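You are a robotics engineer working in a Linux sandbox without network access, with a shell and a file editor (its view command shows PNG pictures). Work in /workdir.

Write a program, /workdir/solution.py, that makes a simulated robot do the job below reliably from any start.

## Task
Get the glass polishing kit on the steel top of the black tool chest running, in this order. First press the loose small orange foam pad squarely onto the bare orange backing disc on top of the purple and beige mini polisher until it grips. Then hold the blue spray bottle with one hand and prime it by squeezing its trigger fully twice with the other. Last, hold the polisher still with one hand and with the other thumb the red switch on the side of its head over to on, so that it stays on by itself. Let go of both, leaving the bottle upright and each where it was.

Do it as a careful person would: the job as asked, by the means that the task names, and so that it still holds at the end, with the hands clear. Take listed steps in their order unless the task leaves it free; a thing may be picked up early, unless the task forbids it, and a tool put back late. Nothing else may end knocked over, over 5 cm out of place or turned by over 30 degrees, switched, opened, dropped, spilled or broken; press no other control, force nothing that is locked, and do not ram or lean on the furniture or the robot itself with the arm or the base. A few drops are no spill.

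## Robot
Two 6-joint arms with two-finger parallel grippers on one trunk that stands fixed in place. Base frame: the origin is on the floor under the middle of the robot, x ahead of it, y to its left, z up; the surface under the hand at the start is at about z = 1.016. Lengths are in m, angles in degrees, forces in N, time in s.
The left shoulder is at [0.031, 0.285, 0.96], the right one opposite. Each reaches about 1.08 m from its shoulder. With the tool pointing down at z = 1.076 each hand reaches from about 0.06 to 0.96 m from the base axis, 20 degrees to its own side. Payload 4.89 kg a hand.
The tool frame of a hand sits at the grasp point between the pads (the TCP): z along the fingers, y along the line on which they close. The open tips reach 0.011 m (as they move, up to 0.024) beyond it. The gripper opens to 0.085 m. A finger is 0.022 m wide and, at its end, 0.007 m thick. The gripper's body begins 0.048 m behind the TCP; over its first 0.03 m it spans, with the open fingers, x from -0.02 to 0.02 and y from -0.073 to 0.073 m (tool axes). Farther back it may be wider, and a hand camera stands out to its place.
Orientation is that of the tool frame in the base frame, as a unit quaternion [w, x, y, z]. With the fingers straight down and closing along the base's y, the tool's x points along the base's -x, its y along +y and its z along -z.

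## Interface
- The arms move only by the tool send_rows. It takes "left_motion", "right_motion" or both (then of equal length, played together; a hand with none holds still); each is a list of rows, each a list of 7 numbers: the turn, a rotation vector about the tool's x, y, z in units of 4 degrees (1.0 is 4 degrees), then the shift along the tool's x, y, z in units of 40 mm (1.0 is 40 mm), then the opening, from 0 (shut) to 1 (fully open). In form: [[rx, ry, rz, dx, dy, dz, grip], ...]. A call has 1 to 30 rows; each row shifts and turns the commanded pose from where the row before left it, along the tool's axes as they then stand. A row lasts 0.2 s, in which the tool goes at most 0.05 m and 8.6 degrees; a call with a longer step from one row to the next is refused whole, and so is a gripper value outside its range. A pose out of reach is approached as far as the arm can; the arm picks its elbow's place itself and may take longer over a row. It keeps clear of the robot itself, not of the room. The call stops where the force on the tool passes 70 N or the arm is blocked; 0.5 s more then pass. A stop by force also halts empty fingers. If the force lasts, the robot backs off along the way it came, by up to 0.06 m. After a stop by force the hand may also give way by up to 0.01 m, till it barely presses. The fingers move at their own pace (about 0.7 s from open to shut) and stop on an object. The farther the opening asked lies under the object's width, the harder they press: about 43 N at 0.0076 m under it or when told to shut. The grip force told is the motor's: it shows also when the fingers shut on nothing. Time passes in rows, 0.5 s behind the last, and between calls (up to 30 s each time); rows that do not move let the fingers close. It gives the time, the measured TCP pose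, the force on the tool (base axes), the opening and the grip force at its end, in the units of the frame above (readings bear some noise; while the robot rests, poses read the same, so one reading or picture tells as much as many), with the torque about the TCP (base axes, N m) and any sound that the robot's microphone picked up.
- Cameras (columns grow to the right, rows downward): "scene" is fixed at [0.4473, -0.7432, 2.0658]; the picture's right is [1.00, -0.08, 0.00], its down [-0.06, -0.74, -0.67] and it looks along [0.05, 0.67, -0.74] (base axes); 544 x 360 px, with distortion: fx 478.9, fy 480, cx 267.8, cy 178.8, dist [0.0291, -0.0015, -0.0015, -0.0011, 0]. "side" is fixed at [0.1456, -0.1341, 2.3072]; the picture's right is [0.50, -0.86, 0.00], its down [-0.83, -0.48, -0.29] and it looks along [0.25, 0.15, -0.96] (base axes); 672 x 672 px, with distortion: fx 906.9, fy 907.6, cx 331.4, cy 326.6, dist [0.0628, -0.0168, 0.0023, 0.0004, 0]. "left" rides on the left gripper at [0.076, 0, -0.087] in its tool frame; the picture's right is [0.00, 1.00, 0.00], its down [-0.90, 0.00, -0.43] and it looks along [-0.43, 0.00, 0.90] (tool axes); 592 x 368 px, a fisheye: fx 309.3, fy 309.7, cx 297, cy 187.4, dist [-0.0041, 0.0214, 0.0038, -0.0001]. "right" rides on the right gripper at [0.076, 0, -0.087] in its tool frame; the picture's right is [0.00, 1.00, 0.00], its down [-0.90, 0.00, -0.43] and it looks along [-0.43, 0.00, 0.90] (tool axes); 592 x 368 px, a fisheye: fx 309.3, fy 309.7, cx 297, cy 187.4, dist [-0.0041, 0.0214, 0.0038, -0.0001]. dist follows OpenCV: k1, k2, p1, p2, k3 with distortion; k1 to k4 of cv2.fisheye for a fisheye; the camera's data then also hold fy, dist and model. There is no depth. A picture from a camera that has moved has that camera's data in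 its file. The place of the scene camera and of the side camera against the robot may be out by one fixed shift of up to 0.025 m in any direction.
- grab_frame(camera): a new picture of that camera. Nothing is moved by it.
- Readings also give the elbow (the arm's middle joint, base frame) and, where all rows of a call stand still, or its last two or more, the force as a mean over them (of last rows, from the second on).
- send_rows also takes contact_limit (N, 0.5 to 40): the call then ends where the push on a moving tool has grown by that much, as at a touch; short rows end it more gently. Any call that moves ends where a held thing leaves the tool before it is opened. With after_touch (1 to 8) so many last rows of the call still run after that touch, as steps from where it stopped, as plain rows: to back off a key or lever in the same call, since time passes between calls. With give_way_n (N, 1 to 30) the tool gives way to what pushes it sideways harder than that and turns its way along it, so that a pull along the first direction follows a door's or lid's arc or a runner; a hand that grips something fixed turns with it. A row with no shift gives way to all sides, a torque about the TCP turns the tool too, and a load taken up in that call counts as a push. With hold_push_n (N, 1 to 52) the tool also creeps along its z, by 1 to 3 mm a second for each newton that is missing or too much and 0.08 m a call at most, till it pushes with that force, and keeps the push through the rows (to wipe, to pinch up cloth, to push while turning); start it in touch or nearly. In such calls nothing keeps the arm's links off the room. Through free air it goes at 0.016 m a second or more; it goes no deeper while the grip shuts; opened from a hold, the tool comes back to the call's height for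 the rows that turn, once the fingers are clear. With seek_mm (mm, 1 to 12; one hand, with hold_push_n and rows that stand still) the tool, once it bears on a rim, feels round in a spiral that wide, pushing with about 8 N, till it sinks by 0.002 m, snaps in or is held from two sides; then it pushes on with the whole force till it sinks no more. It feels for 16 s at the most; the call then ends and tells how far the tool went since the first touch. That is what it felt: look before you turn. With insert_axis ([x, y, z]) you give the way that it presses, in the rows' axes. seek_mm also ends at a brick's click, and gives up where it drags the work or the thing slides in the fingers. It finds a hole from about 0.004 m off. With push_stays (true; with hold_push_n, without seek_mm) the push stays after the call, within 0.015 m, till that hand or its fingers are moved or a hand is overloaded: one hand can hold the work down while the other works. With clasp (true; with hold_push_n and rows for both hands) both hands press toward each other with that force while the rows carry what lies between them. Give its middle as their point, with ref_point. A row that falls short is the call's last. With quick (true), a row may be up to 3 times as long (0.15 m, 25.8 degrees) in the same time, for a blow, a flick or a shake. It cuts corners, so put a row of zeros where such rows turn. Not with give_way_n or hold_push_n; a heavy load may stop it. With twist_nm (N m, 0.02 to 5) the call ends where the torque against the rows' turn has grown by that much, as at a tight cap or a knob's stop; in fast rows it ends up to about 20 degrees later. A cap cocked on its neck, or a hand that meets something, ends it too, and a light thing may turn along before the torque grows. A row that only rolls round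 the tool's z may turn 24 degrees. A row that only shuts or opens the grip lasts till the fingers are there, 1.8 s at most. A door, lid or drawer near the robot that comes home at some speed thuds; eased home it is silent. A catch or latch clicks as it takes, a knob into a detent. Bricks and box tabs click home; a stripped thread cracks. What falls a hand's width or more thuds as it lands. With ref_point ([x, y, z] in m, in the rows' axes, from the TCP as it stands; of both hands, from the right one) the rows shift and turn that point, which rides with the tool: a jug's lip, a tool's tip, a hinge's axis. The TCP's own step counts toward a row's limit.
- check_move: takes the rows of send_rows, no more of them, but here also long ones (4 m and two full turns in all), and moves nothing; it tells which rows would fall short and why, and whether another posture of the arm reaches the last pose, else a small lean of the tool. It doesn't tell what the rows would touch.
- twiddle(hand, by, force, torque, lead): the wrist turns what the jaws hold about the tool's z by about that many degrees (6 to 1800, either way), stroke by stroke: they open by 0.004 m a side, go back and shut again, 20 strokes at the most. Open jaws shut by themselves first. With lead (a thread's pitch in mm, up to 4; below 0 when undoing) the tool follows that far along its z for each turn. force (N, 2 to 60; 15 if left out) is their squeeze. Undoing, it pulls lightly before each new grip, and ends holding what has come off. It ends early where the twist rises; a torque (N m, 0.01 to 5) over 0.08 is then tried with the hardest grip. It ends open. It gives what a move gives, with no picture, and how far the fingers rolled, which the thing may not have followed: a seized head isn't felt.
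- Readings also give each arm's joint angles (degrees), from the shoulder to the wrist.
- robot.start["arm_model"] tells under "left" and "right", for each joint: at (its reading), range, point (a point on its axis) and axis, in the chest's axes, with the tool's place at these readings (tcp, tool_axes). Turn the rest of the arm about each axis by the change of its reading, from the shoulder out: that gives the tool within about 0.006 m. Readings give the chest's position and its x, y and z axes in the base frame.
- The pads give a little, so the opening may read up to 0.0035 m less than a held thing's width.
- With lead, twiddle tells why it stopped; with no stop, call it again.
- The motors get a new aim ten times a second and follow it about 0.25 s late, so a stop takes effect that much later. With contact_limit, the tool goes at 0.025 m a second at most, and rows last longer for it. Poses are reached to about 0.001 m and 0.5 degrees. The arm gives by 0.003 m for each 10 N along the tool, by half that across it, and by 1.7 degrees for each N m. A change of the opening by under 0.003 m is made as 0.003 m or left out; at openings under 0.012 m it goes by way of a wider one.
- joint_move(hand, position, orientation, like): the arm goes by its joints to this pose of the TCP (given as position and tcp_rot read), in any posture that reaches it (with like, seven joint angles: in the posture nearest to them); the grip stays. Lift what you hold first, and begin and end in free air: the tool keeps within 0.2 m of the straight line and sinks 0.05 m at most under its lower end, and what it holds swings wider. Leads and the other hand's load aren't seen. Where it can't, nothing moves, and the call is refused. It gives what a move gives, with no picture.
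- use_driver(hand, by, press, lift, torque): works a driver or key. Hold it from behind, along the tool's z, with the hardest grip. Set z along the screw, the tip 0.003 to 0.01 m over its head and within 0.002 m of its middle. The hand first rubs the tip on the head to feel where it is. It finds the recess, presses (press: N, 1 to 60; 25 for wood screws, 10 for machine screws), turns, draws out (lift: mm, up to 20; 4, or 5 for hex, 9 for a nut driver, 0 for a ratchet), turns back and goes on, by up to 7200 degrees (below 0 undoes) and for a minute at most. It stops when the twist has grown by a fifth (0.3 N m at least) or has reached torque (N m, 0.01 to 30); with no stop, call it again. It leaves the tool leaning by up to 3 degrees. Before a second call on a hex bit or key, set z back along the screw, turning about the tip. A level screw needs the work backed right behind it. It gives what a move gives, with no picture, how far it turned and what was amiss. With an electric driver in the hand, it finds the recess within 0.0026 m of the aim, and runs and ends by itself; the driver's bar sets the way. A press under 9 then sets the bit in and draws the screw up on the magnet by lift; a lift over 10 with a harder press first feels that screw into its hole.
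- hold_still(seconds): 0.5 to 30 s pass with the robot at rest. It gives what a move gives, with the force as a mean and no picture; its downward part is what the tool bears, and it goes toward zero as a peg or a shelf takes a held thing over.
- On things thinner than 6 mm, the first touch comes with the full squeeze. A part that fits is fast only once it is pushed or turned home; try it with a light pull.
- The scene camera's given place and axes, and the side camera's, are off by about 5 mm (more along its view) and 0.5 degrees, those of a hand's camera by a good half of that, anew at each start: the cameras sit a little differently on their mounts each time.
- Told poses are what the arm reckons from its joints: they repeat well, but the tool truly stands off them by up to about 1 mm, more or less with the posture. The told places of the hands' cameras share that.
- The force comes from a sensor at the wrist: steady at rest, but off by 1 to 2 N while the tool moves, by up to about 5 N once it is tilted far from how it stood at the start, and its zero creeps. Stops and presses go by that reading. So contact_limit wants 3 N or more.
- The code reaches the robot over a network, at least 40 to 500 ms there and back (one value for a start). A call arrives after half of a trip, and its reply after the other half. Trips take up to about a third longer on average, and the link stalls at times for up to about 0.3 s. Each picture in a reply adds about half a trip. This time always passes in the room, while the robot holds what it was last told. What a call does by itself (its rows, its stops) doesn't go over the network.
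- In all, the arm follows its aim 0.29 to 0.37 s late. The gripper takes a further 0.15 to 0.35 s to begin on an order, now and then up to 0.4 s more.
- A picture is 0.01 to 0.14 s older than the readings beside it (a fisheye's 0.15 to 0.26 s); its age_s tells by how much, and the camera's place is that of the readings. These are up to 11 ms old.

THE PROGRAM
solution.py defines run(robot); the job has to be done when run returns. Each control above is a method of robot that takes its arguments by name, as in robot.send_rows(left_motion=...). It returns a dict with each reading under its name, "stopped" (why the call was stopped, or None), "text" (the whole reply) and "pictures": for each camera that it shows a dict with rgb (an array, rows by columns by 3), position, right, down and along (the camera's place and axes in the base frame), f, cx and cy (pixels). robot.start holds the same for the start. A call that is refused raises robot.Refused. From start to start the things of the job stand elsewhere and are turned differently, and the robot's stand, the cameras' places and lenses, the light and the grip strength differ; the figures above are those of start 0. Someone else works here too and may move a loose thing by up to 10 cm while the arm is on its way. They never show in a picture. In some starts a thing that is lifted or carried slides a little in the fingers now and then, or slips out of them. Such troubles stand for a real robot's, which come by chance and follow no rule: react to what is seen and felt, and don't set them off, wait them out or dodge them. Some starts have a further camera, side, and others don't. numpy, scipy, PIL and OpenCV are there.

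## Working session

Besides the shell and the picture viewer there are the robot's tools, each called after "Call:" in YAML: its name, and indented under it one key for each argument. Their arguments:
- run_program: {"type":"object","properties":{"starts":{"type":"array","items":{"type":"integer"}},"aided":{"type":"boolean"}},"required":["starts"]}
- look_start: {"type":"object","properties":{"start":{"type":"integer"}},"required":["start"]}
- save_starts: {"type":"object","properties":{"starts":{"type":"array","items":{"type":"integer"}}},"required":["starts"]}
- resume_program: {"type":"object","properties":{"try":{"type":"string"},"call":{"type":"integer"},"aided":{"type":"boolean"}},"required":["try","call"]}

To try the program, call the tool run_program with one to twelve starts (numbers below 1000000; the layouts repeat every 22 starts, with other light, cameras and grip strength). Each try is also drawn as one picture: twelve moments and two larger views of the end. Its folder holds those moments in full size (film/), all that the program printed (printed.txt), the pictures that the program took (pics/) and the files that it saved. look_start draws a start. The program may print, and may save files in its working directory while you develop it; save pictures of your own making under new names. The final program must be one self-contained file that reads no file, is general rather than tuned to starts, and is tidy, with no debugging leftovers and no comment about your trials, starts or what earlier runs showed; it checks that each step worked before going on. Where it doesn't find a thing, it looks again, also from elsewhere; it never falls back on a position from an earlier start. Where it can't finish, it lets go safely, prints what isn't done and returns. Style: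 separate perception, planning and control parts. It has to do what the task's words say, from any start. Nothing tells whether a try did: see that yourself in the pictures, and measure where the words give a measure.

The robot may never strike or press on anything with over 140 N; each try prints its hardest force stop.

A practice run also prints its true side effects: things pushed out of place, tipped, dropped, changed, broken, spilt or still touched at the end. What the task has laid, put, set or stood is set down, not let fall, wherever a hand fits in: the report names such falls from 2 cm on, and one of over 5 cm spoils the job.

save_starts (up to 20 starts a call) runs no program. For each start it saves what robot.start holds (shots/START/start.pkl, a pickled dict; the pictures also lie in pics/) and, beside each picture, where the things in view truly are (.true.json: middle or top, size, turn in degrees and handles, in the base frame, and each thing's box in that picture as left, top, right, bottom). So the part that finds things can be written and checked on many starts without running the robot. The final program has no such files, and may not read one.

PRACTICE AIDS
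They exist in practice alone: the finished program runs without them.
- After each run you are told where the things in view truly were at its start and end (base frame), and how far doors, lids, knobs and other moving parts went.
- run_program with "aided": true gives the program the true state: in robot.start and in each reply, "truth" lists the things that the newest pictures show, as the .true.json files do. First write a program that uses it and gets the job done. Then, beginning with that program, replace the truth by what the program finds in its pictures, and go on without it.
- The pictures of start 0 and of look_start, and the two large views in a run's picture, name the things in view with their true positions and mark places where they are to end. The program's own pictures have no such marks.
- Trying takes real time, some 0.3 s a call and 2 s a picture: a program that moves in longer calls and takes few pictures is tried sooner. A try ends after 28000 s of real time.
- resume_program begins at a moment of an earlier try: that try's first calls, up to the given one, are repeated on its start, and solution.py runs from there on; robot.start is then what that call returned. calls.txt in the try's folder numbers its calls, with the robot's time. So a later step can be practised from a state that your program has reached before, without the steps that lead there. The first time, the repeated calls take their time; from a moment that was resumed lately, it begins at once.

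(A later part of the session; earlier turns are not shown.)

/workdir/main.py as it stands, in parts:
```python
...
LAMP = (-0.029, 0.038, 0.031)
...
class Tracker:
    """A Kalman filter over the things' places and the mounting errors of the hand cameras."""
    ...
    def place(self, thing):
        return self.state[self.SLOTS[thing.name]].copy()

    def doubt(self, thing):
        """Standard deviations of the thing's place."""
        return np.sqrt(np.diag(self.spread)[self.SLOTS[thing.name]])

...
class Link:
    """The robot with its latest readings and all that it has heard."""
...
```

```bash
cd /workdir; sed -n 820,1400p main.py
```

```text
        self.planner = Planner(robot.start, self.tracker)
        self.carrying = False

    # Moving and looking

    def stances(self):
        return {side: Stance(hand.read("joint angles")[self.planner.arms[side].used], hand.opening)
                for side, hand in self.hands.items()}

    def go(self, side, goal, step=0.045):
        """Takes a hand to the goal by a clear way; False if it was stopped."""
        corners = self.planner.route(side, self.stances(), goal, self.carrying and side == "right")
        if corners is None:
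            raise Unfinished(f"the {side} hand has no clear way")
        return self.hands[side].travel(corners, step)

    def reach(self, side, goal):
        if not (self.go(side, goal) or self.go(side, goal)):
            raise Unfinished(f"the {side} hand is held up")

    def screens(self, thing):
        """What could be taken for the thing, or hide it: the arms, and the disc for the pad."""
        balls = np.vstack([self.planner.arms[side].links(stance.joints)
                           for side, stance in self.stances().items()]) + (0, 0, 0, 0.01)
        if thing is PAD and POLISHER.name in self.tracker.standing:
            disc = self.tracker.place(POLISHER)[:3] + DISC_HEIGHT * UP
            balls = np.vstack([balls, np.r_[disc, 0.03 + 2 * self.tracker.doubt(POLISHER)[0]]])
        return balls

    def find(self, thing, views):
        place = locate(views, thing, self.screens(thing))
        if place is not None:
            self.tracker.reset(thing, place, 0.015)
        return place is not None

    def search(self, thing):
        """Looks for the thing with all cameras, the free hands going to one lookout after another."""
        for lookout in LOOKOUTS:
            for side, hand in self.hands.items():
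                if hand.opening == OPEN:
                    self.reach(side, lookout[side])
            if self.find(thing, [self.link.view(camera) for camera in self.link.cameras]):
                return
        raise Unfinished(f"the {thing.name} can't be found")

    def observe(self, side, thing):
        """Measures the thing with a hand's camera; gives the picture if it shows the thing."""
        view = self.link.view(side)
        sighting = recognise(view, thing, self.tracker.expected(view, thing), self.screens(thing))
        if sighting is None:
            return None
        self.tracker.update(view, thing, sighting)
        return view

    def close_in(self, side, thing, stations):
        """Looks at the thing from each station in turn, and starts over if it has been moved."""
        for _ in range(7):
            for station in stations:
                before = self.tracker.place(thing)
                self.reach(side, station())
                if self.observe(side, thing) is None:
                    self.tracker.reset(thing, before, 0.03)
                    self.search(thing)
                    break
                if apart(before, self.tracker.place(thing)) > 0.025:
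                    break
            else:
                return
        raise Unfinished(f"the {thing.name} can't be measured")

    # The steps

    def survey(self):
        views = [View(camera, picture) for camera, picture in self.link.reading["pictures"].items()]
        missing = [thing for thing in (POLISHER, BOTTLE, PAD) if not self.find(thing, views)]
        for side, hand in self.hands.items():
            hand.grip(OPEN) if hand.opening < OPEN - 0.002 else setattr(hand, "opening", OPEN)
            rise = HOME[side].position[2] - hand.aim.position[2]
            if side == "left" and rise > 0.01:
                hand.travel([moved(hand.aim, rise * UP)])
        for thing in (POLISHER, BOTTLE):
            if thing.name in [lost.name for lost in missing]:
                self.search(thing)
        self.planner.note_cabinet()
        self.close_in("left", BOTTLE, [self.planner.over_bottle])
        self.reach("left", HOME["left"])
        self.close_in("right", POLISHER, [lambda: self.planner.over_disc(80),
                                          lambda: self.planner.over_disc(0)])
        if PAD.name in [lost.name for lost in missing]:
            self.search(PAD)

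    def fit_pad(self):
        for _ in range(6):
            if self.take_pad() and self.set_pad() and self.pad_offset() < 0.0025:
                break
        else:
            raise Unfinished("the pad doesn't lie squarely on the disc")
        self.press_pad()
        self.tracker.take_away(PAD)
        self.tracker.standing[POLISHER.name] = POLISHER_WITH_PAD

    def pad_offset(self):
        return apart(self.tracker.place(PAD), self.tracker.place(POLISHER))

    def take_pad(self):
        hand, grasp = self.right, self.planner.pad_grasp
        if self.tracker.place(PAD)[2] < TOP + 0.05:
            self.close_in("right", PAD, [lambda: backed(grasp(), 0.075), lambda: backed(grasp(), 0.028)])
        goal = grasp()
        self.reach("right", backed(goal, 0.025))
        if not hand.feel(goal, 4.0):
            hand.grip(0.058)
            self.carrying = self.holds_pad()
        if not self.carrying:
            hand.grip(OPEN)
            hand.travel([backed(goal, 0.04)])
            self.observe("right", PAD)
        return self.carrying

    def holds_pad(self):
        return self.right.grips(0.05, 0.07, 2.0)

    def set_pad(self):
        """Sets the held pad down on the disc and looks where it lies."""
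        hand, hang = self.right, self.right.aim.position - self.tracker.place(PAD)[:3]
        self.tracker.take_away(PAD)
        if self.bring_pad(hang):
            met = hand.feel(moved(hand.aim, -0.022 * UP), 3.0, 0.0015)
            if self.holds_pad() and not met:
                raise Unfinished("the pad doesn't meet the disc")
        self.carrying = False
        hand.grip(OPEN)
        if hand.aim.position[2] > TOP + DISC_HEIGHT:
            hand.travel([moved(hand.aim, (TOP + 0.15 - hand.aim.position[2]) * UP)])
        self.reach("right", self.planner.over_disc(0))
        self.tracker.reset(PAD, self.tracker.place(POLISHER) + np.r_[DISC_HEIGHT * UP, 0.0], 0.01)
        if self.observe("right", PAD) is not None:
            return True
        self.tracker.take_away(PAD)
        self.search(PAD)
        return False

    def bring_pad(self, hang):
        """Brings the pad to just over the disc, low for as long as it can; False if it slips out."""
        hand, high = self.right, TOP + DISC_HEIGHT + 0.016

        def carry(where, height):
            self.go("right", Pose(np.r_[where[:2], height] + hang, hand.aim.axes), 0.025)
            return self.holds_pad()

        foot, disc = hand.aim.position - hang, self.tracker.place(POLISHER)
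        if foot[2] > TOP + 0.05:
            return carry(foot, high) and carry(disc, high)
        beside = disc[:3] + unit((foot - disc[:3]) * (1, 1, 0)) * min(0.11, apart(disc, foot))
        low = Pose(np.r_[beside[:2], TOP + 0.012] + hang, hand.aim.axes)
        if not carry(foot, TOP + 0.012):
            return False
        if self.planner.roomy("right", self.stances(), low) and not carry(beside, TOP + 0.012):
            return False
        for _ in range(3):
            if not carry(beside, high):
                return False
            if self.observe("right", POLISHER) is not None:
                return carry(self.tracker.place(POLISHER), high)
            self.search(POLISHER)
            beside = self.tracker.place(POLISHER)[:3] + 0.11 * level(-50)
        raise Unfinished("the disc can't be seen")

    def press_pad(self):
        """Presses on the pad's middle with shut fingers until it snaps on."""
        hand, snaps, lookout = self.right, self.link.count("snap"), self.right.aim
        middle = self.tracker.place(PAD)[:3] + PAD_HEIGHT * UP
        over = backed(Pose(middle + 0.008 * UP, lookout.axes), 0.024)
        hand.travel([over])
        hand.grip(0.0)
        for force in (22.0, 30.0, 38.0):
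            hand.feel(moved(over, -0.026 * UP), force, 0.00125)
            hand.travel([over])
            if self.link.count("snap") > snaps:
                break
        hand.grip(OPEN)
        if self.link.count("snap") == snaps and not self.pad_resists():
            raise Unfinished("the pad doesn't grip")
        if self.observe("right", PAD) is None or self.pad_offset() > 0.006:
            raise Unfinished("the pad doesn't sit squarely")

    def pad_resists(self):
        """Tries the pad with a light pull."""
        hand, over = self.right, self.right.aim
        low = Pose(self.tracker.place(PAD)[:3] + (PAD_HEIGHT + 0.001) * UP, over.axes)
        hand.travel([low])
        idle = hand.read("force")[2]
        hand.grip(0.064)
        for lift in (0.002, 0.003, 0.004, 0.005):
            hand.move([moved(low, lift * UP)])
            resists = hand.read("force")[2] < idle - 3.0
            if resists:
                break
        hand.move([low])
        hand.grip(OPEN)
        hand.travel([over])
        return resists

    def prime_bottle(self):
        self.reach("right", HOME["right"])
        self.hold(BOTTLE, BOTTLE_WAIST, self.planner.bottle_grasp, 0.08, 0.070,
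                  [self.planner.over_bottle])
        strokes = 0
        for _ in range(4):
            self.aim_at(BOTTLE, self.planner.trigger_touch, 0.075, 0.025)
            ahead = level(self.tracker.place(BOTTLE)[3])
            ready = moved(self.planner.trigger_touch(self.stances()), 0.018 * ahead)
            self.reach("right", moved(ready, 0.015 * ahead))
            self.right.grip(0.0)
            self.right.travel([ready])
            while strokes < 2 and self.squeeze_trigger(ready, ahead):
                strokes += 1
            self.right.travel([moved(ready, 0.03 * ahead)])
            self.right.grip(OPEN)
            if strokes == 2:
                break
        else:
            raise Unfinished(f"the trigger was squeezed fully {strokes} times")
        self.reach("right", HOME["right"])
        self.release(0.08)
        if self.observe("left", BOTTLE) is None:
            raise Unfinished("the bottle isn't seen standing")

    def hold(self, thing, point, grasp, distance, width, stations):
        """Closes the left hand on the thing where it stands."""
        hand = self.left
        for _ in range(4):
            self.close_in("left", thing, stations + [lambda: backed(grasp(), distance)])
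            goal = grasp()
            self.reach("left", backed(goal, distance - 0.005))
            if not hand.feel(goal, 5.0):
                hand.grip(width - 0.010)
                if hand.grips(width - 0.006, width + 0.005, 12.0):
                    self.tracker.centre_in(thing, goal, point)
                    return
            self.release(distance - np.linalg.norm(goal.position - hand.aim.position))
        raise Unfinished(f"the {thing.name} can't be held")

    def release(self, distance):
        self.left.grip(OPEN)
        self.left.travel([backed(self.left.aim, distance)], 0.02)

    def aim_at(self, thing, touch, distance, rise):
        """Measures the held thing with the right camera, from in front of where it is touched."""
        for _ in range(3):
            before = touch(self.stances())
            self.reach("right", moved(backed(before, distance), rise * UP))
            seen = self.observe("right", thing) is not None
            if seen and apart(before.position, touch(self.stances()).position) < 0.012:
                return
            distance += 0.0 if seen else 0.03

    def squeeze_trigger(self, ready, ahead):
        """One stroke, on past the pump's click until the trigger meets its stop, and back."""
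        hand, clicks = self.right, self.link.count("click")
        idle, full = hand.read("force"), False
        for depth in np.arange(0.034, 0.047, 0.0025):
            full = (hand.feel(moved(ready, -depth * ahead), 26.0, 0.004)
                    or (hand.read("force") - idle) @ ahead > 15.0)
            if full:
                break
        hand.travel([ready], 0.01)
        return full and self.link.count("click") > clicks and self.left.grips(0.06, 0.078, 10.0)

    def switch_on(self):
        self.hold(POLISHER_WITH_PAD, HANDLE, self.planner.polisher_grasp, 0.115, 0.062, [])
        for _ in range(3):
            self.aim_at(POLISHER_SIDE, self.planner.switch_touch, 0.04, 0.0)
            lookout = self.right.aim
            clicked = self.thumb_switch()
            self.reach("right", lookout)
            self.right.grip(OPEN)
            if self.running() or clicked:
                break
        self.release(0.115)
        running = self.running()
        if not running:
            raise Unfinished("the polisher's lamp is off")

    def thumb_switch(self):
        """Presses the rocker in small steps until it clicks over."""
        hand, clicks = self.right, self.link.count("click")
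        outward = level(self.tracker.place(POLISHER)[3] + 90)
        touch = self.planner.switch_touch(self.stances())
        hand.grip(0.0)
        self.reach("right", moved(touch, 0.010 * outward))
        for depth in np.arange(0.0, 0.009, 0.0015):
            met = hand.feel(moved(touch, -depth * outward), 10.0, 0.002)
            if met or self.link.count("click") > clicks:
                break
        hand.travel([moved(touch, 0.012 * outward)], 0.01)
        return self.link.count("click") > clicks

    def running(self):
        view = self.observe("right", POLISHER_SIDE)
        return view is not None and lamp_lit(view, self.tracker.expected(view, POLISHER))

    def withdraw(self):
        """Sets down what is carried, lets go and takes both hands home."""
        if self.carrying:
            self.right.feel(Pose(np.r_[self.right.aim.position[:2], TOP + 0.018], self.right.aim.axes), 3.0)
            self.carrying = False
        for side in ("right", "left"):
            hand = self.hands[side]
            if hand.opening > 0.0 and hand.opening < OPEN:
                hand.grip(OPEN)
            self.go(side, HOME[side])


def run(robot):
    job = Job(robot)
    steps = [("finding the kit", job.survey), ("fitting the pad", job.fit_pad),
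             ("priming the bottle", job.prime_bottle), ("switching the polisher on", job.switch_on)]
    try:
        while steps:
            steps[0][1]()
            print("Done:", steps.pop(0)[0])
    except (Unfinished, robot.Refused) as reason:
        print(f"Stopped because {reason}. Not done:", ", ".join(name for name, _ in steps))
    try:
        job.withdraw()
    except (Unfinished, robot.Refused) as reason:
        print(f"The hands aren't back home because {reason}.")
```

```bash
cd /workdir; cat t_plan.py; cat camlib.py; cat t_fit.py
```

```text
import main as M, camlib as C, numpy as np, time, sys, cv2
from scipy.spatial.transform import Rotation
from t_spot import true_places
np.set_printoptions(precision=3,suppress=True,linewidth=200)
class Fake:
    class Refused(Exception): pass
    def __init__(s,d):
        s.start=d; s.r=dict(d); s.arm={h:M.Arm(d['arm_model'][h],d) for h in M.SIDES}; s.q={h:s.arm[h].rest.copy() for h in M.SIDES}
        s.aim={}; s.t=0; s.trace=[]
        for h in M.SIDES:
            w,x,y,z=d[h+'_tcp_rot']; s.aim[h]=M.Pose(np.array(d[h+'_position']),Rotation.from_quat([x,y,z,w]).as_matrix())
    def send_rows(s,contact_limit=None,**k):
        (name,rows),=k.items(); h=name[:-7]; r=s.r=dict(s.r); r['stopped']=None; r['text']=''; assert len(rows)<=30
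        if contact_limit==3.0: rows=rows[:10]; r['stopped']='x'
        if contact_limit==22.0: rows=rows[:10]; r['stopped']='x'; r['text']='heard: snap'
        if contact_limit==26.0: r['stopped']='x'; r['text']='heard: click'
        if contact_limit==10.0: r['text']='heard: click'
        for row in rows:
            p,R=s.aim[h]; assert np.linalg.norm(row[:3])*4<8.6 and np.linalg.norm(row[3:6])*.04<.05 and 0<=row[6]<=1
            s.aim[h]=M.Pose(p+R@np.array(row[3:6])*.04,R@cv2.Rodrigues(np.radians(np.array(row[:3])*4))[0])
            q=s.arm[h].solve(s.q[h],s.aim[h]); assert q is not None,'ik'; s.q[h]=q; s.t+=.2
        s.t+=.8; o=rows[-1][6]*.085; r[h+'_width']=o if o>.08 or o==0 else o+(.009 if h=='left' else .002); r[h+'_finger_force']=0 if o>.08 else 30
        r[h+'_position']=s.aim[h].position; x,y,z,w=Rotation.from_matrix(s.aim[h].axes).as_quat(); r[h+'_tcp_rot']=[w,x,y,z]; r[h+'_joint angles']=np.insert(s.q[h],2,0)
        return r
def desc(p):
    z=p.axes[:,2]; return 'az%4.0f dip%3.0f'%(np.degrees(np.arctan2(z[1],z[0])),np.degrees(np.arcsin(-z[2])))+' x(%.2f %.2f %.2f)'%tuple(p.axes[:,0])
def trial(s,T,verbose=False):
    f=Fake(C.start(s)); J=M.Job(f); log=[]
    def find(th,views): J.tracker.reset(th,T[th.name],.015); return True
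    def observe(side,th):
        pl=T[th.name] if th is not M.PAD or J.tracker.place(th)[2]<M.TOP+.05 else T['polisher']+(0,0,.099,0)
        J.tracker.reset(th,pl,.001,1); return 1
    J.find=find; J.observe=observe; J.running=lambda:True; J.link.view=lambda c:None
    route=J.planner.route; choose=J.planner.choose; picks={}
    def route2(side,st,goal,laden=False):
        t0=time.time(); c=route(side,st,goal,laden); dt=time.time()-t0
        if c is None: log.append(('NOWAY',side,goal.position,desc(goal))); return c
        tr=[st[side].joints]
        for k in c: tr+=J.planner.arms[side].follow(tr[-1],k)
        g=J.planner.gaps(side,st,tr,laden); names=[o[0] for o in J.planner.obstacles()]+['arm']; j=g.min(0).argmin()
        log.append((side,len(c),len(tr),names[j],round(1e3*g[:,j].min()),round(1e3*min(g[0,j],g[-1,j])),round(dt,1),goal.position)); return c
    def choose2(side,options,opening,thing,run_up,stances=None):
        p=choose(side,options,opening,thing,run_up,stances); st={**(stances or {}),side:M.Stance(None,opening)}
        g=J.planner.gaps(side,st,[J.planner.posture(side,p),J.planner.posture(side,M.backed(p,run_up))],touching=thing.name).min(0); names=[o[0] for o in J.planner.obstacles()]+['arm']
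        picks[side,thing.name,opening]=desc(p)+' '+' '.join('%s %d'%(n[:4],1e3*v) for n,v in zip(names,g) if v<.02); return p
    J.planner.route=route2; J.planner.choose=choose2; t0=time.time(); msg='ok'
    try:
        for st in (J.survey,J.fit_pad,J.prime_bottle,J.switch_on,J.withdraw): st()
    except (M.Unfinished,AssertionError) as e: msg='FAIL %s %r'%(st.__name__,e)
    print(s,msg,'sim %.0f cpu %.0f'%(f.t,time.time()-t0),'bottle',T['bottle']-T['polisher']*(1,1,1,0))
    for k,v in picks.items(): print('    ',k,v) if verbose is not None else 0
    for l in log:
        if verbose or l[0]=='NOWAY' or l[4]<min(18,l[5]-3): print('       ',l)
    return msg
if __name__=='__main__':
    for s in map(int,sys.argv[1:]): trial(s,true_places(C.truth(s)),len(sys.argv)==2)
import numpy as np, cv2, pickle, json, glob
def K(p): return np.array([[p['f'],0,p['cx']],[0,p.get('fy',p['f']),p['cy']],[0,0,1.]])
def Rc(p): return np.array([p['right'],p['down'],p['along']],float)
def project(p,X):
    X=np.atleast_2d(np.asarray(X,float)); c=(X-np.asarray(p['position']))@Rc(p).T
    d=np.asarray(p['dist'],float)
    if p.get('model')=='fisheye':
        r=np.hypot(c[:,0],c[:,1])+1e-12; th=np.arctan2(r,c[:,2])
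        td=th*(1+d[0]*th**2+d[1]*th**4+d[2]*th**6+d[3]*th**8)
        x=c[:,0]/r*td; y=c[:,1]/r*td
    else:
        a=c[:,0]/c[:,2]; b=c[:,1]/c[:,2]; r2=a*a+b*b
        k=1+d[0]*r2+d[1]*r2**2+d[4]*r2**3
        x=a*k+2*d[2]*a*b+d[3]*(r2+2*a*a); y=b*k+d[2]*(r2+2*b*b)+2*d[3]*a*b
    return np.c_[p['f']*x+p['cx'],p['fy']*y+p['cy']]
def rays(p,uv):
    uv=np.atleast_2d(np.asarray(uv,float)); d=np.asarray(p['dist'],float)
    if p.get('model')=='fisheye':
        x=(uv[:,0]-p['cx'])/p['f']; y=(uv[:,1]-p['cy'])/p['fy']; td=np.hypot(x,y)+1e-12; th=td.copy()
        for _ in range(12): th=td/(1+d[0]*th**2+d[1]*th**4+d[2]*th**6+d[3]*th**8)
        c=np.c_[x/td*np.sin(th),y/td*np.sin(th),np.cos(th)]
    else:
        n=cv2.undistortPoints(uv.reshape(-1,1,2),K(p),d).reshape(-1,2); c=np.c_[n,np.ones(len(n))]
        c/=np.linalg.norm(c,axis=1)[:,None]
    return c@Rc(p)
def onz(p,uv,z):
    r=rays(p,uv); o=np.asarray(p['position']); return o+r*((z-o[2])/r[:,2])[:,None]
def tri(obs):
    A=np.zeros((3,3)); b=np.zeros(3)
    for p,uv in obs:
        r=rays(p,uv)[0]; M=np.eye(3)-np.outer(r,r); A+=M; b+=M@np.asarray(p['position'])
    X=np.linalg.solve(A,b)
    return X,[np.round(project(p,X)[0]-uv,1) for p,uv in obs]
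def start(s): return pickle.load(open(f'/workdir/shots/{s}/start.pkl','rb'))
def truth(s):
    th={}
    for f in glob.glob(f'/workdir/shots/{s}/pics/*.true.json'):
        for t in json.load(open(f))['things']: th[t['name']]=t
    return th
def loadpic(path):
    p=json.load(open(path[:-4]+'.json')); p['rgb']=cv2.imread(path)[:,:,::-1].copy(); return p
def zoom(p,box,sc,grid=20):
    x0,y0,x1,y1=box; im=p['rgb'][y0:y1,x0:x1,::-1]
    im=cv2.resize(im,None,fx=sc,fy=sc,interpolation=cv2.INTER_CUBIC)
    if grid:
        for x in range((x0//grid+1)*grid,x1,grid):
            X=int((x-x0+.5)*sc); cv2.line(im,(X,0),(X,8),(0,255,0),1); cv2.putText(im,str(x),(X-12,20),0,0.4,(0,255,0),1)
        for y in range((y0//grid+1)*grid,y1,grid):
            Y=int((y-y0+.5)*sc); cv2.line(im,(0,Y),(8,Y),(0,255,0),1); cv2.putText(im,str(y),(10,Y+4),0,0.4,(0,255,0),1)
    return im
def ortho(p,o,u,v,ur,vr,res=0.00033,grid=0.01,gamma=0.75):
    o,u,v=map(lambda a:np.array(a,float),(o,u,v))
    U=np.arange(ur[0],ur[1],res); V=np.arange(vr[1],vr[0],-res); UU,VV=np.meshgrid(U,V)
    uv=project(p,o+UU.reshape(-1,1)*u+VV.reshape(-1,1)*v).astype(np.float32)
    im=cv2.remap(p['rgb'][:,:,::-1].copy(),uv[:,0].reshape(UU.shape),uv[:,1].reshape(UU.shape),cv2.INTER_CUBIC)
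    im=(255*(im/255.)**gamma).astype(np.uint8); ov=im.copy()
    for a in np.arange(np.ceil(ur[0]/grid),ur[1]/grid):
        X=int((a*grid-ur[0])/res); cv2.line(ov,(X,0),(X,len(V)),(0,255,0),1)
        if a%2==0: cv2.putText(im,'%d'%round(a*grid*1000),(X-10,12),0,0.4,(0,255,255),1); cv2.putText(ov,'%d'%round(a*grid*1000),(X-10,12),0,0.4,(0,255,255),1)
    for a in np.arange(np.ceil(vr[0]/grid),vr[1]/grid):
        Y=int((vr[1]-a*grid)/res); cv2.line(ov,(0,Y),(len(U),Y),(0,255,0),1)
        if a%2==0: cv2.putText(im,'%d'%round(a*grid*1000),(2,Y+4),0,0.4,(0,255,255),1); cv2.putText(ov,'%d'%round(a*grid*1000),(2,Y+4),0,0.4,(0,255,255),1)
    return cv2.addWeighted(im,.75,ov,.25,0)
def pad_stack(rows):
    R=[]
    for r in rows:
        H=max(i.shape[0] for i in r); R.append(np.hstack([np.pad(i,((0,H-i.shape[0]),(0,4),(0,0))) for i in r]))
    W=max(r.shape[1] for r in R); return np.vstack([np.pad(r,((0,4),(0,W-r.shape[1]),(0,0))) for r in R])
import main as M, camlib as C, numpy as np, pickle, cv2, sys
from t_spot import true_places
np.set_printoptions(precision=1,suppress=True,linewidth=200)
def draw(view,thing,place,sc=2,name='',crop=True):
    im=(255*np.clip(view.rgb,0,1)**.8).astype(np.uint8)[:,:,::-1]; im=cv2.resize(im,None,fx=sc,fy=sc,interpolation=cv2.INTER_CUBIC); A=[]
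    for part in thing.parts:
        pts,n=M.outline(view,part,place); px=view.project(M.put(place,pts)); g=M.edges(view,part.colour,px,n,4); A.append(view.project(M.put(place,part.points)))
        for p,nn,gg in zip(px,n,g):
            cv2.circle(im,tuple(int(round(v)) for v in ((p+.5)*sc-.5)),1,(0,255,0) if np.isfinite(gg) else (0,0,255),-1)
            if np.isfinite(gg): cv2.circle(im,tuple(int(round(v)) for v in ((p+nn*gg+.5)*sc-.5)),1,(255,255,0),-1)
    if crop:
        A=np.vstack(A); A=A[view.holds(A)] if view.holds(A).any() else np.array([[296,184.]]); c=(A.min(0)+A.max(0))/2*sc; W,H=250*sc,250*sc
        x=int(np.clip(c[0]-W/2,0,im.shape[1]-W)); y=int(np.clip(c[1]-H/2,0,im.shape[0]-H)); im=im[y:y+H,x:x+W].copy()
    cv2.putText(im,name,(5,18),0,.6,(0,255,255),2); return im
def grid(ims,cols,out):
    while len(ims)%cols: ims.append(np.zeros_like(ims[0]))
    cv2.imwrite(out,np.vstack([np.hstack(ims[i:i+cols]) for i in range(0,len(ims),cols)]))
if __name__=='__main__':
    T=true_places(C.truth(0)); P={}
    for r in ('003','004','006'):
        for k,v in pickle.load(open(f'runs/{r}_start0/pics.pkl','rb')).items(): P[r[2]+k]=v
    on=np.array([.6,-.07,M.TOP+.099,0]); ims=[]
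    for n,th,pl in [('3disc_a',M.POLISHER,0),('3disc_b',M.POLISHER,0),('3disc_c',M.POLISHER,0),('4disc',M.POLISHER,0),('4carry',M.POLISHER,0),('4pad_hi',M.PAD,0),('4pad_lo',M.PAD,0),('6placed',M.PAD,on),('6hold_hi',M.POLISHER_WITH_PAD,0),('3sw_a',M.POLISHER_SIDE,0),('3sw_b',M.POLISHER_SIDE,0),('3sw_c',M.POLISHER_SIDE,0),('3bot_a',M.BOTTLE,0),('3bot_b',M.BOTTLE,0),('3bot_c',M.BOTTLE,0),('3bot_d',M.BOTTLE,0),('4bot_far',M.BOTTLE,0),('4bot_pre',M.BOTTLE,0),('4trig_far',M.BOTTLE,0),('4sw_far',M.POLISHER_SIDE,0)]:
        v=M.View('left',P[n]); t=T[th.name] if pl is 0 else pl
        s=M.recognise(v,th,t+(.004,-.003,0,4),np.zeros((0,4)))
        if s is None: print(n,'none'); ims.append(draw(v,th,t,name=n+' NONE')); continue
        e=s.place-t; print(n,'err',e*(1e3,1e3,1e3,1),'cam',1e3*e[:3]@v.axes,'sd',np.sqrt(np.diag(s.spread))*(1e3,1e3,1e3,1),np.round(s.shown,2).tolist())
        ims.append(draw(v,th,s.place,name=n))
    grid(ims,4,'v/a.jpg')
```

```bash
cd /workdir; cat > dev_suffix.py <<'EOF'


# ---- development logging ----
np.set_printoptions(precision=4, suppress=True, linewidth=220)
import sys as _sys, time as _time
def _who():
    f = _sys._getframe(2); names = []
    while f is not None:
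        if isinstance(f.f_locals.get("self"), Job): names.append(f.f_code.co_name)
        f = f.f_back
    return ">".join(names[::-1])
_state = {"n": 0, "pic": 0}
_send = Link.send
def send(self, side, rows, **options):
    ok = _send(self, side, rows, **options); r = self.reading; _state["n"] += 1
    print("#%d t%.1f %s %s n%d %s p%s f%s w%.4f g%.1f %s %s" % (_state["n"], r["time_s"], _who(), side, len(rows), options or "", np.array(r[side + "_position"]),
          np.round(r[side + "_force"], 1), r[side + "_width"], r[side + "_finger_force"], r["stopped"] or "", re.findall(r"heard: (.*)", r.get("text") or "") or ""))
    return ok
Link.send = send
_view = Link.view
def view(self, camera):
    _state["n"] += 1; _state["pic"] += 1
    return _view(self, camera)
Link.view = view
_update = Tracker.update
def update(self, view, thing, sighting):
    _update(self, view, thing, sighting)
    print("   SEE #%d %s %s/%d seen%s shown%s -> %s sd%s cam%s" % (_state["n"], view.camera, thing.name, len(thing.parts), sighting.place, np.round(sighting.shown, 2), self.place(thing),
          np.round(self.doubt(thing) * (1e3, 1e3, 1e3, 1), 1), np.round(1e3 * self.state[self.SLOTS[view.camera]], 1)))
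Tracker.update = update
_recognise = recognise
def recognise(view, thing, expected, screens):
    s = _recognise(view, thing, expected, screens)
    if s is None: print("   MISS #%d %s %s expected %s" % (_state["n"], view.camera, thing.name, expected))
    return s
_locate = locate
def locate(views, thing, screens):
    p = _locate(views, thing, screens); print("   LOCATE", thing.name, p); return p
_lamp = lamp_lit
def lamp_lit(view, place):
    r = _lamp(view, place); print("   LAMP", r, place); return r
EOF
cat > build.sh <<'EOF'
#!/bin/bash
cd /workdir; cat main.py dev_suffix.py > solution.py; python3 -c "import solution"
EOF
chmod +x build.sh; cp solution.py exp_last_aided.py; ./build.sh
```

```text
(no output)
```

Call:
run_program:
  starts: [0,3,8]

```text
start 0: the program ran to its end; ended at 160 s after 82 calls; force stops 0; side effects: none; picture: runs/007_start0/film.png
truly, at the start (base frame, m): mini polisher backing plate middle [0.6, -0.07, 1.108], turned to 0.0 degrees (shut 0.0, open 360.0); glass cleaner spray bottle middle [0.468, 0.251, 1.128], turned 35.0 degrees; spray trigger middle [0.44, 0.231, 1.192], turned to -0.0 degrees (shut 0.0, open 18.0); mini polisher middle [0.6, 0.03, 1.058], turned -90.0 degrees; mini polisher switch middle [0.559, -0.07, 1.046], turned to -7.0 degrees (shut -7.0, open 7.0); pack charge button middle [0.588, 0.151, 1.12], slid to -0.0 (shut 0.0, open 0.003); chest key middle [0.47, -0.259, 1.02], turned -90.0 degrees; battery pack two middle [0.6, 0.121, 1.088], turned -90.0 degrees; mini polisher speed dial middle [0.6, 0.191, 1.038], turned to 0.0 degrees (shut 0.0, open 135.0); chest lock knob middle [0.379, -0.035, 0.947], turned to 0.0 degrees (shut 0.0, open 90.0); small cutting pad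 middle [0.76, -0.2, 1.027], turned -90.0 degrees
truly, at the end (base frame, m): mini polisher backing plate middle [0.599, -0.07, 1.108], turned to 10874.6 degrees (shut 0.0, open 360.0); glass cleaner spray bottle middle [0.466, 0.249, 1.128], turned 34.0 degrees; spray trigger middle [0.437, 0.23, 1.192], turned to -0.0 degrees (shut 0.0, open 18.0); mini polisher middle [0.599, 0.03, 1.058], turned -90.0 degrees; mini polisher switch middle [0.558, -0.07, 1.046], turned to 7.0 degrees (shut -7.0, open 7.0); chest key middle [0.47, -0.259, 1.02], turned -90.0 degrees; pack charge button middle [0.588, 0.151, 1.12], slid to -0.0 (shut 0.0, open 0.003); small cutting pad middle [0.599, -0.07, 1.125], turned -16.0 degrees; battery pack two middle [0.6, 0.121, 1.088], turned -90.0 degrees; mini polisher speed dial middle [0.6, 0.191, 1.038], turned to 0.0 degrees (shut 0.0, open 135.0); chest lock knob middle [0.379, -0.035, 0.947], turned to 0.0 degrees (shut 0.0, open 90.0)
truly, parts that move: mini polisher backing plate turns from 0 (shut) to 360 (open) degrees: 0 at the start, 0 to 10874.6 on the way, 10874.6 at the end; spray trigger turns from 0 (shut) to 18 (open) degrees: -0 at the start, -0 to 18 on the way, -0 at the end; mini polisher switch turns from -7 (shut) to 7 (open) degrees: -7 at the start, -7 to 7 on the way, 7 at the end; pack charge button slides from 0 (shut) to 3 (open) mm: -0 at the start, -0 to -0 on the way, -0 at the end; mini polisher speed dial turns from 0 (shut) to 135 (open) degrees: 0 at the start, 0 to 0 on the way, 0 at the end; chest lock knob turns from 0 (shut) to 90 (open) degrees: 0 at the start, 0 to 0 on the way, 0 at the end; tablet power key slides from 0 (shut) to 3 (open) mm: -0 at the start, -0 to -0 on the way, -0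 at the end; wide top chest drawer slides from 0 (shut) to 464 (open) mm: 0 at the start, 0 to 0 on the way, 0 at the end
2 g0.1  
   SEE #62 left polisher/3 seen[ 0.6033 -0.0681  1.0149 89.9305] shown[1. 1. 0.] -> [ 0.5991 -0.0702  1.0156 89.7304] sd[0.6 0.6 0.6 0.5] cam[ 3.8 -1.6 -1.2]
#63 t121.4 switch_on>hold>reach>go left n3  p[0.5996 0.0336 1.1644] f[ 0.1 -0.6  0. ] w0.0852 g0.0  
#64 t127.1 switch_on>hold left n24 {'contact_limit': 5.0} p[0.5998 0.0141 1.0564] f[ 0.4 -0.4 -0.3] w0.0852 g0.0  
#65 t128.8 switch_on>hold left n1  p[0.5997 0.0141 1.0568] f[-1.1  0.1 -0.2] w0.0619 g39.2  
#66 t131.7 switch_on>aim_at>reach>go right n10  p[ 0.5091 -0.0863  1.0924] f[1.7 0.7 1.5] w0.0852 g0.0  
   SEE #67 right polisher/1 seen[ 0.5957 -0.073   1.0187 87.6866] shown[1.] -> [ 0.5987 -0.0703  1.0157 89.5024] sd[1.4 1.3 0.6 1.5] cam[ 0.6 -1.3  0.9]
#68 t134.2 switch_on>thumb_switch right n1  p[ 0.5089 -0.0863  1.0926] f[1.7 0.6 1.6] w0.0000 g33.2  
#69 t135.7 switch_on>thumb_switch>reach>go right n3  p[ 0.5215 -0.0802  1.0597] f[2.4 0.8 1.9] w0.0000 g33.6  
#70 t138.0 switch_on>thumb_switch right n7 {'contact_limit': 10.0} p[ 0.5313 -0.0802  1.0601] f[1.4 1.2 1.4] w0.0000 g33.2  
#71 t139.5 switch_on>thumb_switch right n3 {'contact_limit': 10.0} p[ 0.5328 -0.0802  1.0605] f[1.8 1.3 1.4] w0.0000 g33.1  ['click']
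#72 t141.2 switch_on>thumb_switch right n4  p[ 0.5197 -0.0802  1.0603] f[1.9 0.8 1.6] w0.0000 g32.9  
#73 t142.7 switch_on>thumb_switch right n3  p[ 0.5175 -0.0791  1.0602] f[2.1 0.7 1.6] w0.0000 g33.6  
#74 t144.2 switch_on>reach>go right n3  p[ 0.508  -0.0857  1.0924] f[2.2 0.6 1. ] w0.0000 g33.9  
#75 t146.3 switch_on right n1  p[ 0.5079 -0.0857  1.0924] f[2.1 0.8 1.6] w0.0852 g0.2  
   SEE #76 right polisher/1 seen[  0.5938  -0.0633   1.0192 102.6357] shown[1.] -> [ 0.598  -0.0696  1.016  91.6264] sd[1.3 1.2 0.6 1.4] cam[ 0.5 -1.4  1.2]
   LAMP True [ 0.5978 -0.0701  1.0177 91.6264]
#77 t148.2 switch_on>release left n1  p[0.5996 0.014  1.0563] f[ 0.1 -1.  -0.2] w0.0852 g0.0  
#78 t150.6 switch_on>release left n8  p[0.5999 0.0339 1.1694] f[ 0.1 -0.6 -0.9] w0.0852 g0.1  
   SEE #79 right polisher/1 seen[  0.5938  -0.0636   1.0192 102.1733] shown[1.] -> [ 0.5975 -0.0689  1.0161 93.0185] sd[1.2 1.1 0.6 1.3] cam[ 0.4 -1.5  1.3]
   LAMP True [ 0.5972 -0.0694  1.018  93.0185]
Done: switching the polisher on
#80 t154.0 withdraw>go right n10  p[ 0.3587 -0.2783  1.3065] f[0.  0.2 0.3] w0.0852 g0.1  
#81 t155.5 withdraw>go right n3  p[ 0.3605 -0.2805  1.3059] f[-0.3  0.   0.5] w0.0852 g0.1  
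#82 t159.8 withdraw>go left n17  p[0.3596 0.3303 1.326 ] f[ 0.4 -0.4  0.2] w0.0852 g0.0

start 3: the program ran to its end; ended at 152 s after 79 calls; force stops 0; side effects: none; picture: runs/007_start3/film.png
truly, at the start (base frame, m): mini polisher backing plate middle [0.65, -0.12, 1.108], turned to 0.0 degrees (shut 0.0, open 360.0); glass cleaner spray bottle middle [0.505, 0.156, 1.128], turned 50.0 degrees; spray trigger middle [0.483, 0.13, 1.192], turned to -0.0 degrees (shut 0.0, open 18.0); mini polisher middle [0.65, -0.019, 1.058], turned -90.0 degrees; mini polisher switch middle [0.609, -0.12, 1.046], turned to -7.0 degrees (shut -7.0, open 7.0); chest key middle [0.52, -0.308, 1.02], turned -90.0 degrees; pack charge button middle [0.638, 0.101, 1.12], slid to -0.0 (shut 0.0, open 0.003); battery pack two middle [0.65, 0.071, 1.088], turned -90.0 degrees; chest lock knob middle [0.429, -0.085, 0.947], turned to 0.0 degrees (shut 0.0, open 90.0); mini polisher speed dial middle [0.65, 0.141, 1.038], turned to 0.0 degrees (shut 0.0, open 135.0)
truly, at the end (base frame, m): mini polisher backing plate middle [0.65, -0.119, 1.108], turned to 9802.2 degrees (shut 0.0, open 360.0); glass cleaner spray bottle middle [0.504, 0.156, 1.128], turned 49.0 degrees; spray trigger middle [0.482, 0.13, 1.192], turned to -0.0 degrees (shut 0.0, open 18.0); mini polisher middle [0.65, -0.019, 1.058], turned -90.0 degrees; mini polisher switch middle [0.609, -0.12, 1.046], turned to 7.0 degrees (shut -7.0, open 7.0); chest key middle [0.52, -0.308, 1.02], turned -90.0 degrees; small cutting pad middle [0.65, -0.119, 1.125], turned -8.0 degrees; chest lock knob middle [0.429, -0.085, 0.947], turned to 0.0 degrees (shut 0.0, open 90.0); pack charge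 button middle [0.638, 0.102, 1.12], slid to -0.0 (shut 0.0, open 0.003); mini polisher speed dial middle [0.65, 0.141, 1.038], turned to 0.0 degrees (shut 0.0, open 135.0)
truly, parts that move: mini polisher backing plate turns from 0 (shut) to 360 (open) degrees: 0 at the start, 0 to 9802.2 on the way, 9802.2 at the end; spray trigger turns from 0 (shut) to 18 (open) degrees: -0 at the start, -0 to 18 on the way, -0 at the end; mini polisher switch turns from -7 (shut) to 7 (open) degrees: -7 at the start, -7 to 7 on the way, 7 at the end; pack charge button slides from 0 (shut) to 3 (open) mm: -0 at the start, -0 to -0 on the way, -0 at the end; chest lock knob turns from 0 (shut) to 90 (open) degrees: 0 at the start, 0 to 0 on the way, 0 at the end; mini polisher speed dial turns from 0 (shut) to 135 (open) degrees: 0 at the start, 0 to 0 on the way, 0 at the end; tablet power key slides from 0 (shut) to 3 (open) mm: -0 at the start, -0 to -0 on the way, -0 at the end; wide top chest drawer slides from 0 (shut) to 464 (open) mm: 0 at the start, 0 to 0 on the way, 0 at the end
 1.1692] f[-0.6  0.   0.2] w0.0853 g0.0  
   SEE #60 left polisher/3 seen[ 0.6489 -0.1197  1.0161 90.0782] shown[1. 1. 0.] -> [ 0.6493 -0.1194  1.0158 89.535 ] sd[0.6 0.6 0.6 0.5] cam[-0.4  0.1  0.3]
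#61 t114.9 switch_on>hold>reach>go left n3  p[ 0.6503 -0.0153  1.1639] f[-0.5 -0.2  0.6] w0.0853 g0.1  
#62 t120.5 switch_on>hold left n24 {'contact_limit': 5.0} p[ 0.6499 -0.0348  1.0556] f[-0.2  0.4  0.2] w0.0853 g0.1  
#63 t122.2 switch_on>hold left n1  p[ 0.6496 -0.0348  1.0559] f[-4.4 -0.7  0.4] w0.0616 g37.9  
#64 t125.0 switch_on>aim_at>reach>go right n10  p[ 0.5587 -0.1354  1.0933] f[-2.2  0.1  0.3] w0.0853 g0.1  
   SEE #65 right polisher/1 seen[ 0.6444 -0.1202  1.0188 86.8251] shown[1.] -> [ 0.6491 -0.1192  1.0159 88.9334] sd[1.4 1.3 0.6 1.5] cam[-1.6 -0.6  2.6]
#66 t127.5 switch_on>thumb_switch right n1  p[ 0.5587 -0.1354  1.0934] f[-2.4  0.2  0.5] w0.0000 g25.2  
#67 t129.0 switch_on>thumb_switch>reach>go right n3  p[ 0.5706 -0.1292  1.0609] f[-2.4  0.5  0.7] w0.0000 g24.9  
#68 t131.4 switch_on>thumb_switch right n8 {'contact_limit': 10.0} p[ 0.5806 -0.1288  1.0604] f[-2.5  0.9 -0.1] w0.0000 g24.6  
#69 t132.9 switch_on>thumb_switch right n3 {'contact_limit': 10.0} p[ 0.5819 -0.1287  1.0608] f[-3.8  1.  -0.1] w0.0000 g24.8  
#70 t134.3 switch_on>thumb_switch right n3 {'contact_limit': 10.0} p[ 0.5838 -0.1293  1.0609] f[-3.   0.   0.4] w0.0000 g24.4  ['click']
#71 t136.0 switch_on>thumb_switch right n4  p[ 0.569  -0.1289  1.0605] f[-1.4 -0.4  0.3] w0.0000 g24.7  
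#72 t137.4 switch_on>reach>go right n3  p[ 0.5585 -0.1356  1.0934] f[-1.4  0.4 -0.3] w0.0000 g25.0  
#73 t139.3 switch_on right n1  p[ 0.5584 -0.1356  1.0934] f[-1.2  0.  -0.1] w0.0848 g0.1  
   SEE #74 right polisher/1 seen[ 0.6424 -0.112   1.0194 99.5725] shown[1.] -> [ 0.6486 -0.1186  1.0161 90.3149] sd[1.3 1.2 0.6 1.4] cam[-1.7 -0.6  2.8]
   LAMP True [ 0.6461 -0.1175  1.018  90.3149]
#75 t142.2 switch_on>release left n1  p[ 0.6499 -0.0349  1.0556] f[-0.8  0.2  0.1] w0.0853 g0.1  
#76 t144.6 switch_on>release left n8  p[ 0.6502 -0.0146  1.1688] f[-0.3  0.1  0.4] w0.0853 g0.0  
   SEE #77 right polisher/1 seen[ 0.6427 -0.1119  1.0194 99.8909] shown[1.] -> [ 0.6483 -0.1181  1.0162 91.3698] sd[1.2 1.1 0.6 1.3] cam[-1.7 -0.7  2.9]
   LAMP True [ 0.6458 -0.117   1.0182 91.3698]
Done: switching the polisher on
#78 t147.8 withdraw>go right n10  p[ 0.3595 -0.28    1.3061] f[ 0.2  0.2 -0.8] w0.0848 g0.1  
#79 t152.2 withdraw>go left n17  p[0.3595 0.3287 1.3261] f[ 0.1 -0.3  0.6] w0.0853 g0.1

start 8: the program ran to its end; ended at 162 s after 80 calls; force stops 0; side effects: none; picture: runs/007_start8/film.png
truly, at the start (base frame, m): mini polisher backing plate middle [0.65, -0.12, 1.108], turned to 0.0 degrees (shut 0.0, open 360.0); glass cleaner spray bottle middle [0.537, 0.179, 1.128], turned 80.0 degrees; spray trigger middle [0.531, 0.145, 1.192], turned to -0.0 degrees (shut 0.0, open 18.0); mini polisher middle [0.65, -0.019, 1.058], turned -90.0 degrees; mini polisher switch middle [0.609, -0.12, 1.046], turned to -7.0 degrees (shut -7.0, open 7.0); pack charge button middle [0.638, 0.101, 1.12], slid to -0.0 (shut 0.0, open 0.003); battery pack two middle [0.65, 0.071, 1.088], turned -90.0 degrees; mini polisher speed dial middle [0.65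, 0.141, 1.038], turned to 0.0 degrees (shut 0.0, open 135.0); chest key middle [0.52, -0.308, 1.02], turned -90.0 degrees; chest lock knob middle [0.429, -0.085, 0.947], turned to 0.0 degrees (shut 0.0, open 90.0)
truly, at the end (base frame, m): mini polisher backing plate middle [0.648, -0.12, 1.108], turned to 9760.0 degrees (shut 0.0, open 360.0); glass cleaner spray bottle middle [0.536, 0.179, 1.128], turned 80.0 degrees; spray trigger middle [0.53, 0.145, 1.192], turned to -0.0 degrees (shut 0.0, open 18.0); mini polisher middle [0.648, -0.019, 1.058], turned -90.0 degrees; mini polisher switch middle [0.607, -0.12, 1.046], turned to 7.0 degrees (shut -7.0, open 7.0); chest key middle [0.52, -0.308, 1.02], turned -90.0 degrees; small cutting pad middle [0.648, -0.12, 1.125], turned -54.0 degrees; pack charge button middle [0.636, 0.101, 1.12], slid to -0.0 (shut 0.0, open 0.003); chest lock knob middle [0.429, -0.085, 0.947], turned to 0.0 degrees (shut 0.0, open 90.0); mini polisher speed dial middle [0.648, 0.141, 1.038], turned to 0.0 degrees (shut 0.0, open 135.0)
truly, parts that move: mini polisher backing plate turns from 0 (shut) to 360 (open) degrees: 0 at the start, 0 to 9760 on the way, 9760 at the end; spray trigger turns from 0 (shut) to 18 (open) degrees: -0 at the start, -0 to 18 on the way, -0 at the end; mini polisher switch turns from -7 (shut) to 7 (open) degrees: -7 at the start, -7 to 7 on the way, 7 at the end; pack charge button slides from 0 (shut) to 3 (open) mm: -0 at the start, -0 to -0 on the way, -0 at the end; mini polisher speed dial turns from 0 (shut) to 135 (open) degrees: 0 at the start, 0 to 0 on the way, 0 at the end; chest lock knob turns from 0 (shut) to 90 (open) degrees: 0 at the start, 0 to 0 on the way, 0 at the end;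 tablet power key slides from 0 (shut) to 3 (open) mm: -0 at the start, -0 to -0 on the way, -0 at the end; wide top chest drawer slides from 0 (shut) to 464 (open) mm: 0 at the start, 0 to 0 on the way, 0 at the end
2 -0.1193  1.0156 89.8034] sd[0.6 0.6 0.6 0.5] cam[ 0.9 -4.4  2.8]
#61 t121.5 switch_on>hold>reach>go left n3  p[ 0.6497 -0.0168  1.1632] f[-0.5 -0.4  0.5] w0.0853 g0.0  
#62 t127.2 switch_on>hold left n24 {'contact_limit': 5.0} p[ 0.6491 -0.0353  1.0617] f[-0.7  0.   0.1] w0.0853 g0.0  
#63 t128.9 switch_on>hold left n1  p[ 0.6495 -0.0345  1.062 ] f[-0.6  3.2 -0.4] w0.0621 g29.0  
#64 t132.7 switch_on>aim_at>reach>go right n10  p[ 0.5584 -0.1348  1.0935] f[ 0.2  0.5 -2. ] w0.0847 g0.0  
   SEE #65 right polisher/1 seen[ 0.6404 -0.1235  1.0236 87.0791] shown[1.] -> [ 0.6485 -0.1192  1.0157 89.3357] sd[1.4 1.3 0.6 1.5] cam[ 0.6 -3.1  7.7]
#66 t136.1 switch_on>thumb_switch right n1  p[ 0.5581 -0.1346  1.0932] f[ 0.6  0.4 -1.1] w0.0000 g23.9  
#67 t137.5 switch_on>thumb_switch>reach>go right n3  p[ 0.5694 -0.1284  1.0605] f[0.  0.2 0.1] w0.0000 g24.0  
#68 t140.0 switch_on>thumb_switch right n8 {'contact_limit': 10.0} p[ 0.5789 -0.128   1.0604] f[-0.6  0.4 -1.4] w0.0000 g23.9  
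#69 t141.5 switch_on>thumb_switch right n3 {'contact_limit': 10.0} p[ 0.5803 -0.1278  1.0605] f[ 0.3  0.4 -1.7] w0.0000 g23.7  
#70 t143.0 switch_on>thumb_switch right n3 {'contact_limit': 10.0} p[ 0.5814 -0.1277  1.061 ] f[-1.8 -0.3 -1.6] w0.0000 g23.4  
#71 t144.4 switch_on>thumb_switch right n3 {'contact_limit': 10.0} p[ 0.5831 -0.1284  1.0609] f[-2.4  0.1 -0.7] w0.0000 g23.8  ['click']
#72 t146.1 switch_on>thumb_switch right n4  p[ 0.5671 -0.1279  1.0606] f[ 0.2  0.5 -0.7] w0.0000 g23.9  
#73 t147.6 switch_on>reach>go right n3  p[ 0.5575 -0.1347  1.093 ] f[-0.1  1.1 -2.1] w0.0000 g23.6  
#74 t149.7 switch_on right n1  p[ 0.5572 -0.1346  1.093 ] f[ 0.3  0.6 -1.2] w0.0853 g0.1  
   SEE #75 right polisher/1 seen[  0.638   -0.1143   1.0242 101.4864] shown[1.] -> [ 0.6475 -0.1185  1.016  91.3679] sd[1.3 1.2 0.6 1.4] cam[ 0.6 -3.2  7.9]
   LAMP True [ 0.6424 -0.1204  1.0226 91.3679]
#76 t151.5 switch_on>release left n1  p[ 0.6489 -0.0357  1.0618] f[-0.9 -0.7 -0.5] w0.0853 g0.0  
#77 t154.1 switch_on>release left n8  p[ 0.6487 -0.0158  1.1682] f[-0.8  0.  -1.3] w0.0853 g0.1  
   SEE #78 right polisher/1 seen[  0.6381  -0.1141   1.0241 101.4678] shown[1.] -> [ 0.6468 -0.1179  1.0162 92.6996] sd[1.2 1.1 0.6 1.3] cam[ 0.5 -3.2  8.1]
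   LAMP True [ 0.6416 -0.1197  1.023  92.6996]
Done: switching the polisher on
#79 t157.3 withdraw>go right n10  p[ 0.3595 -0.2797  1.3057] f[-0.2  0.5 -1.2] w0.0853 g0.1  
#80 t162.0 withdraw>go left n18  p[0.3598 0.3294 1.3257] f[-0.3 -0.3  0.1] w0.0853 g0.0
```

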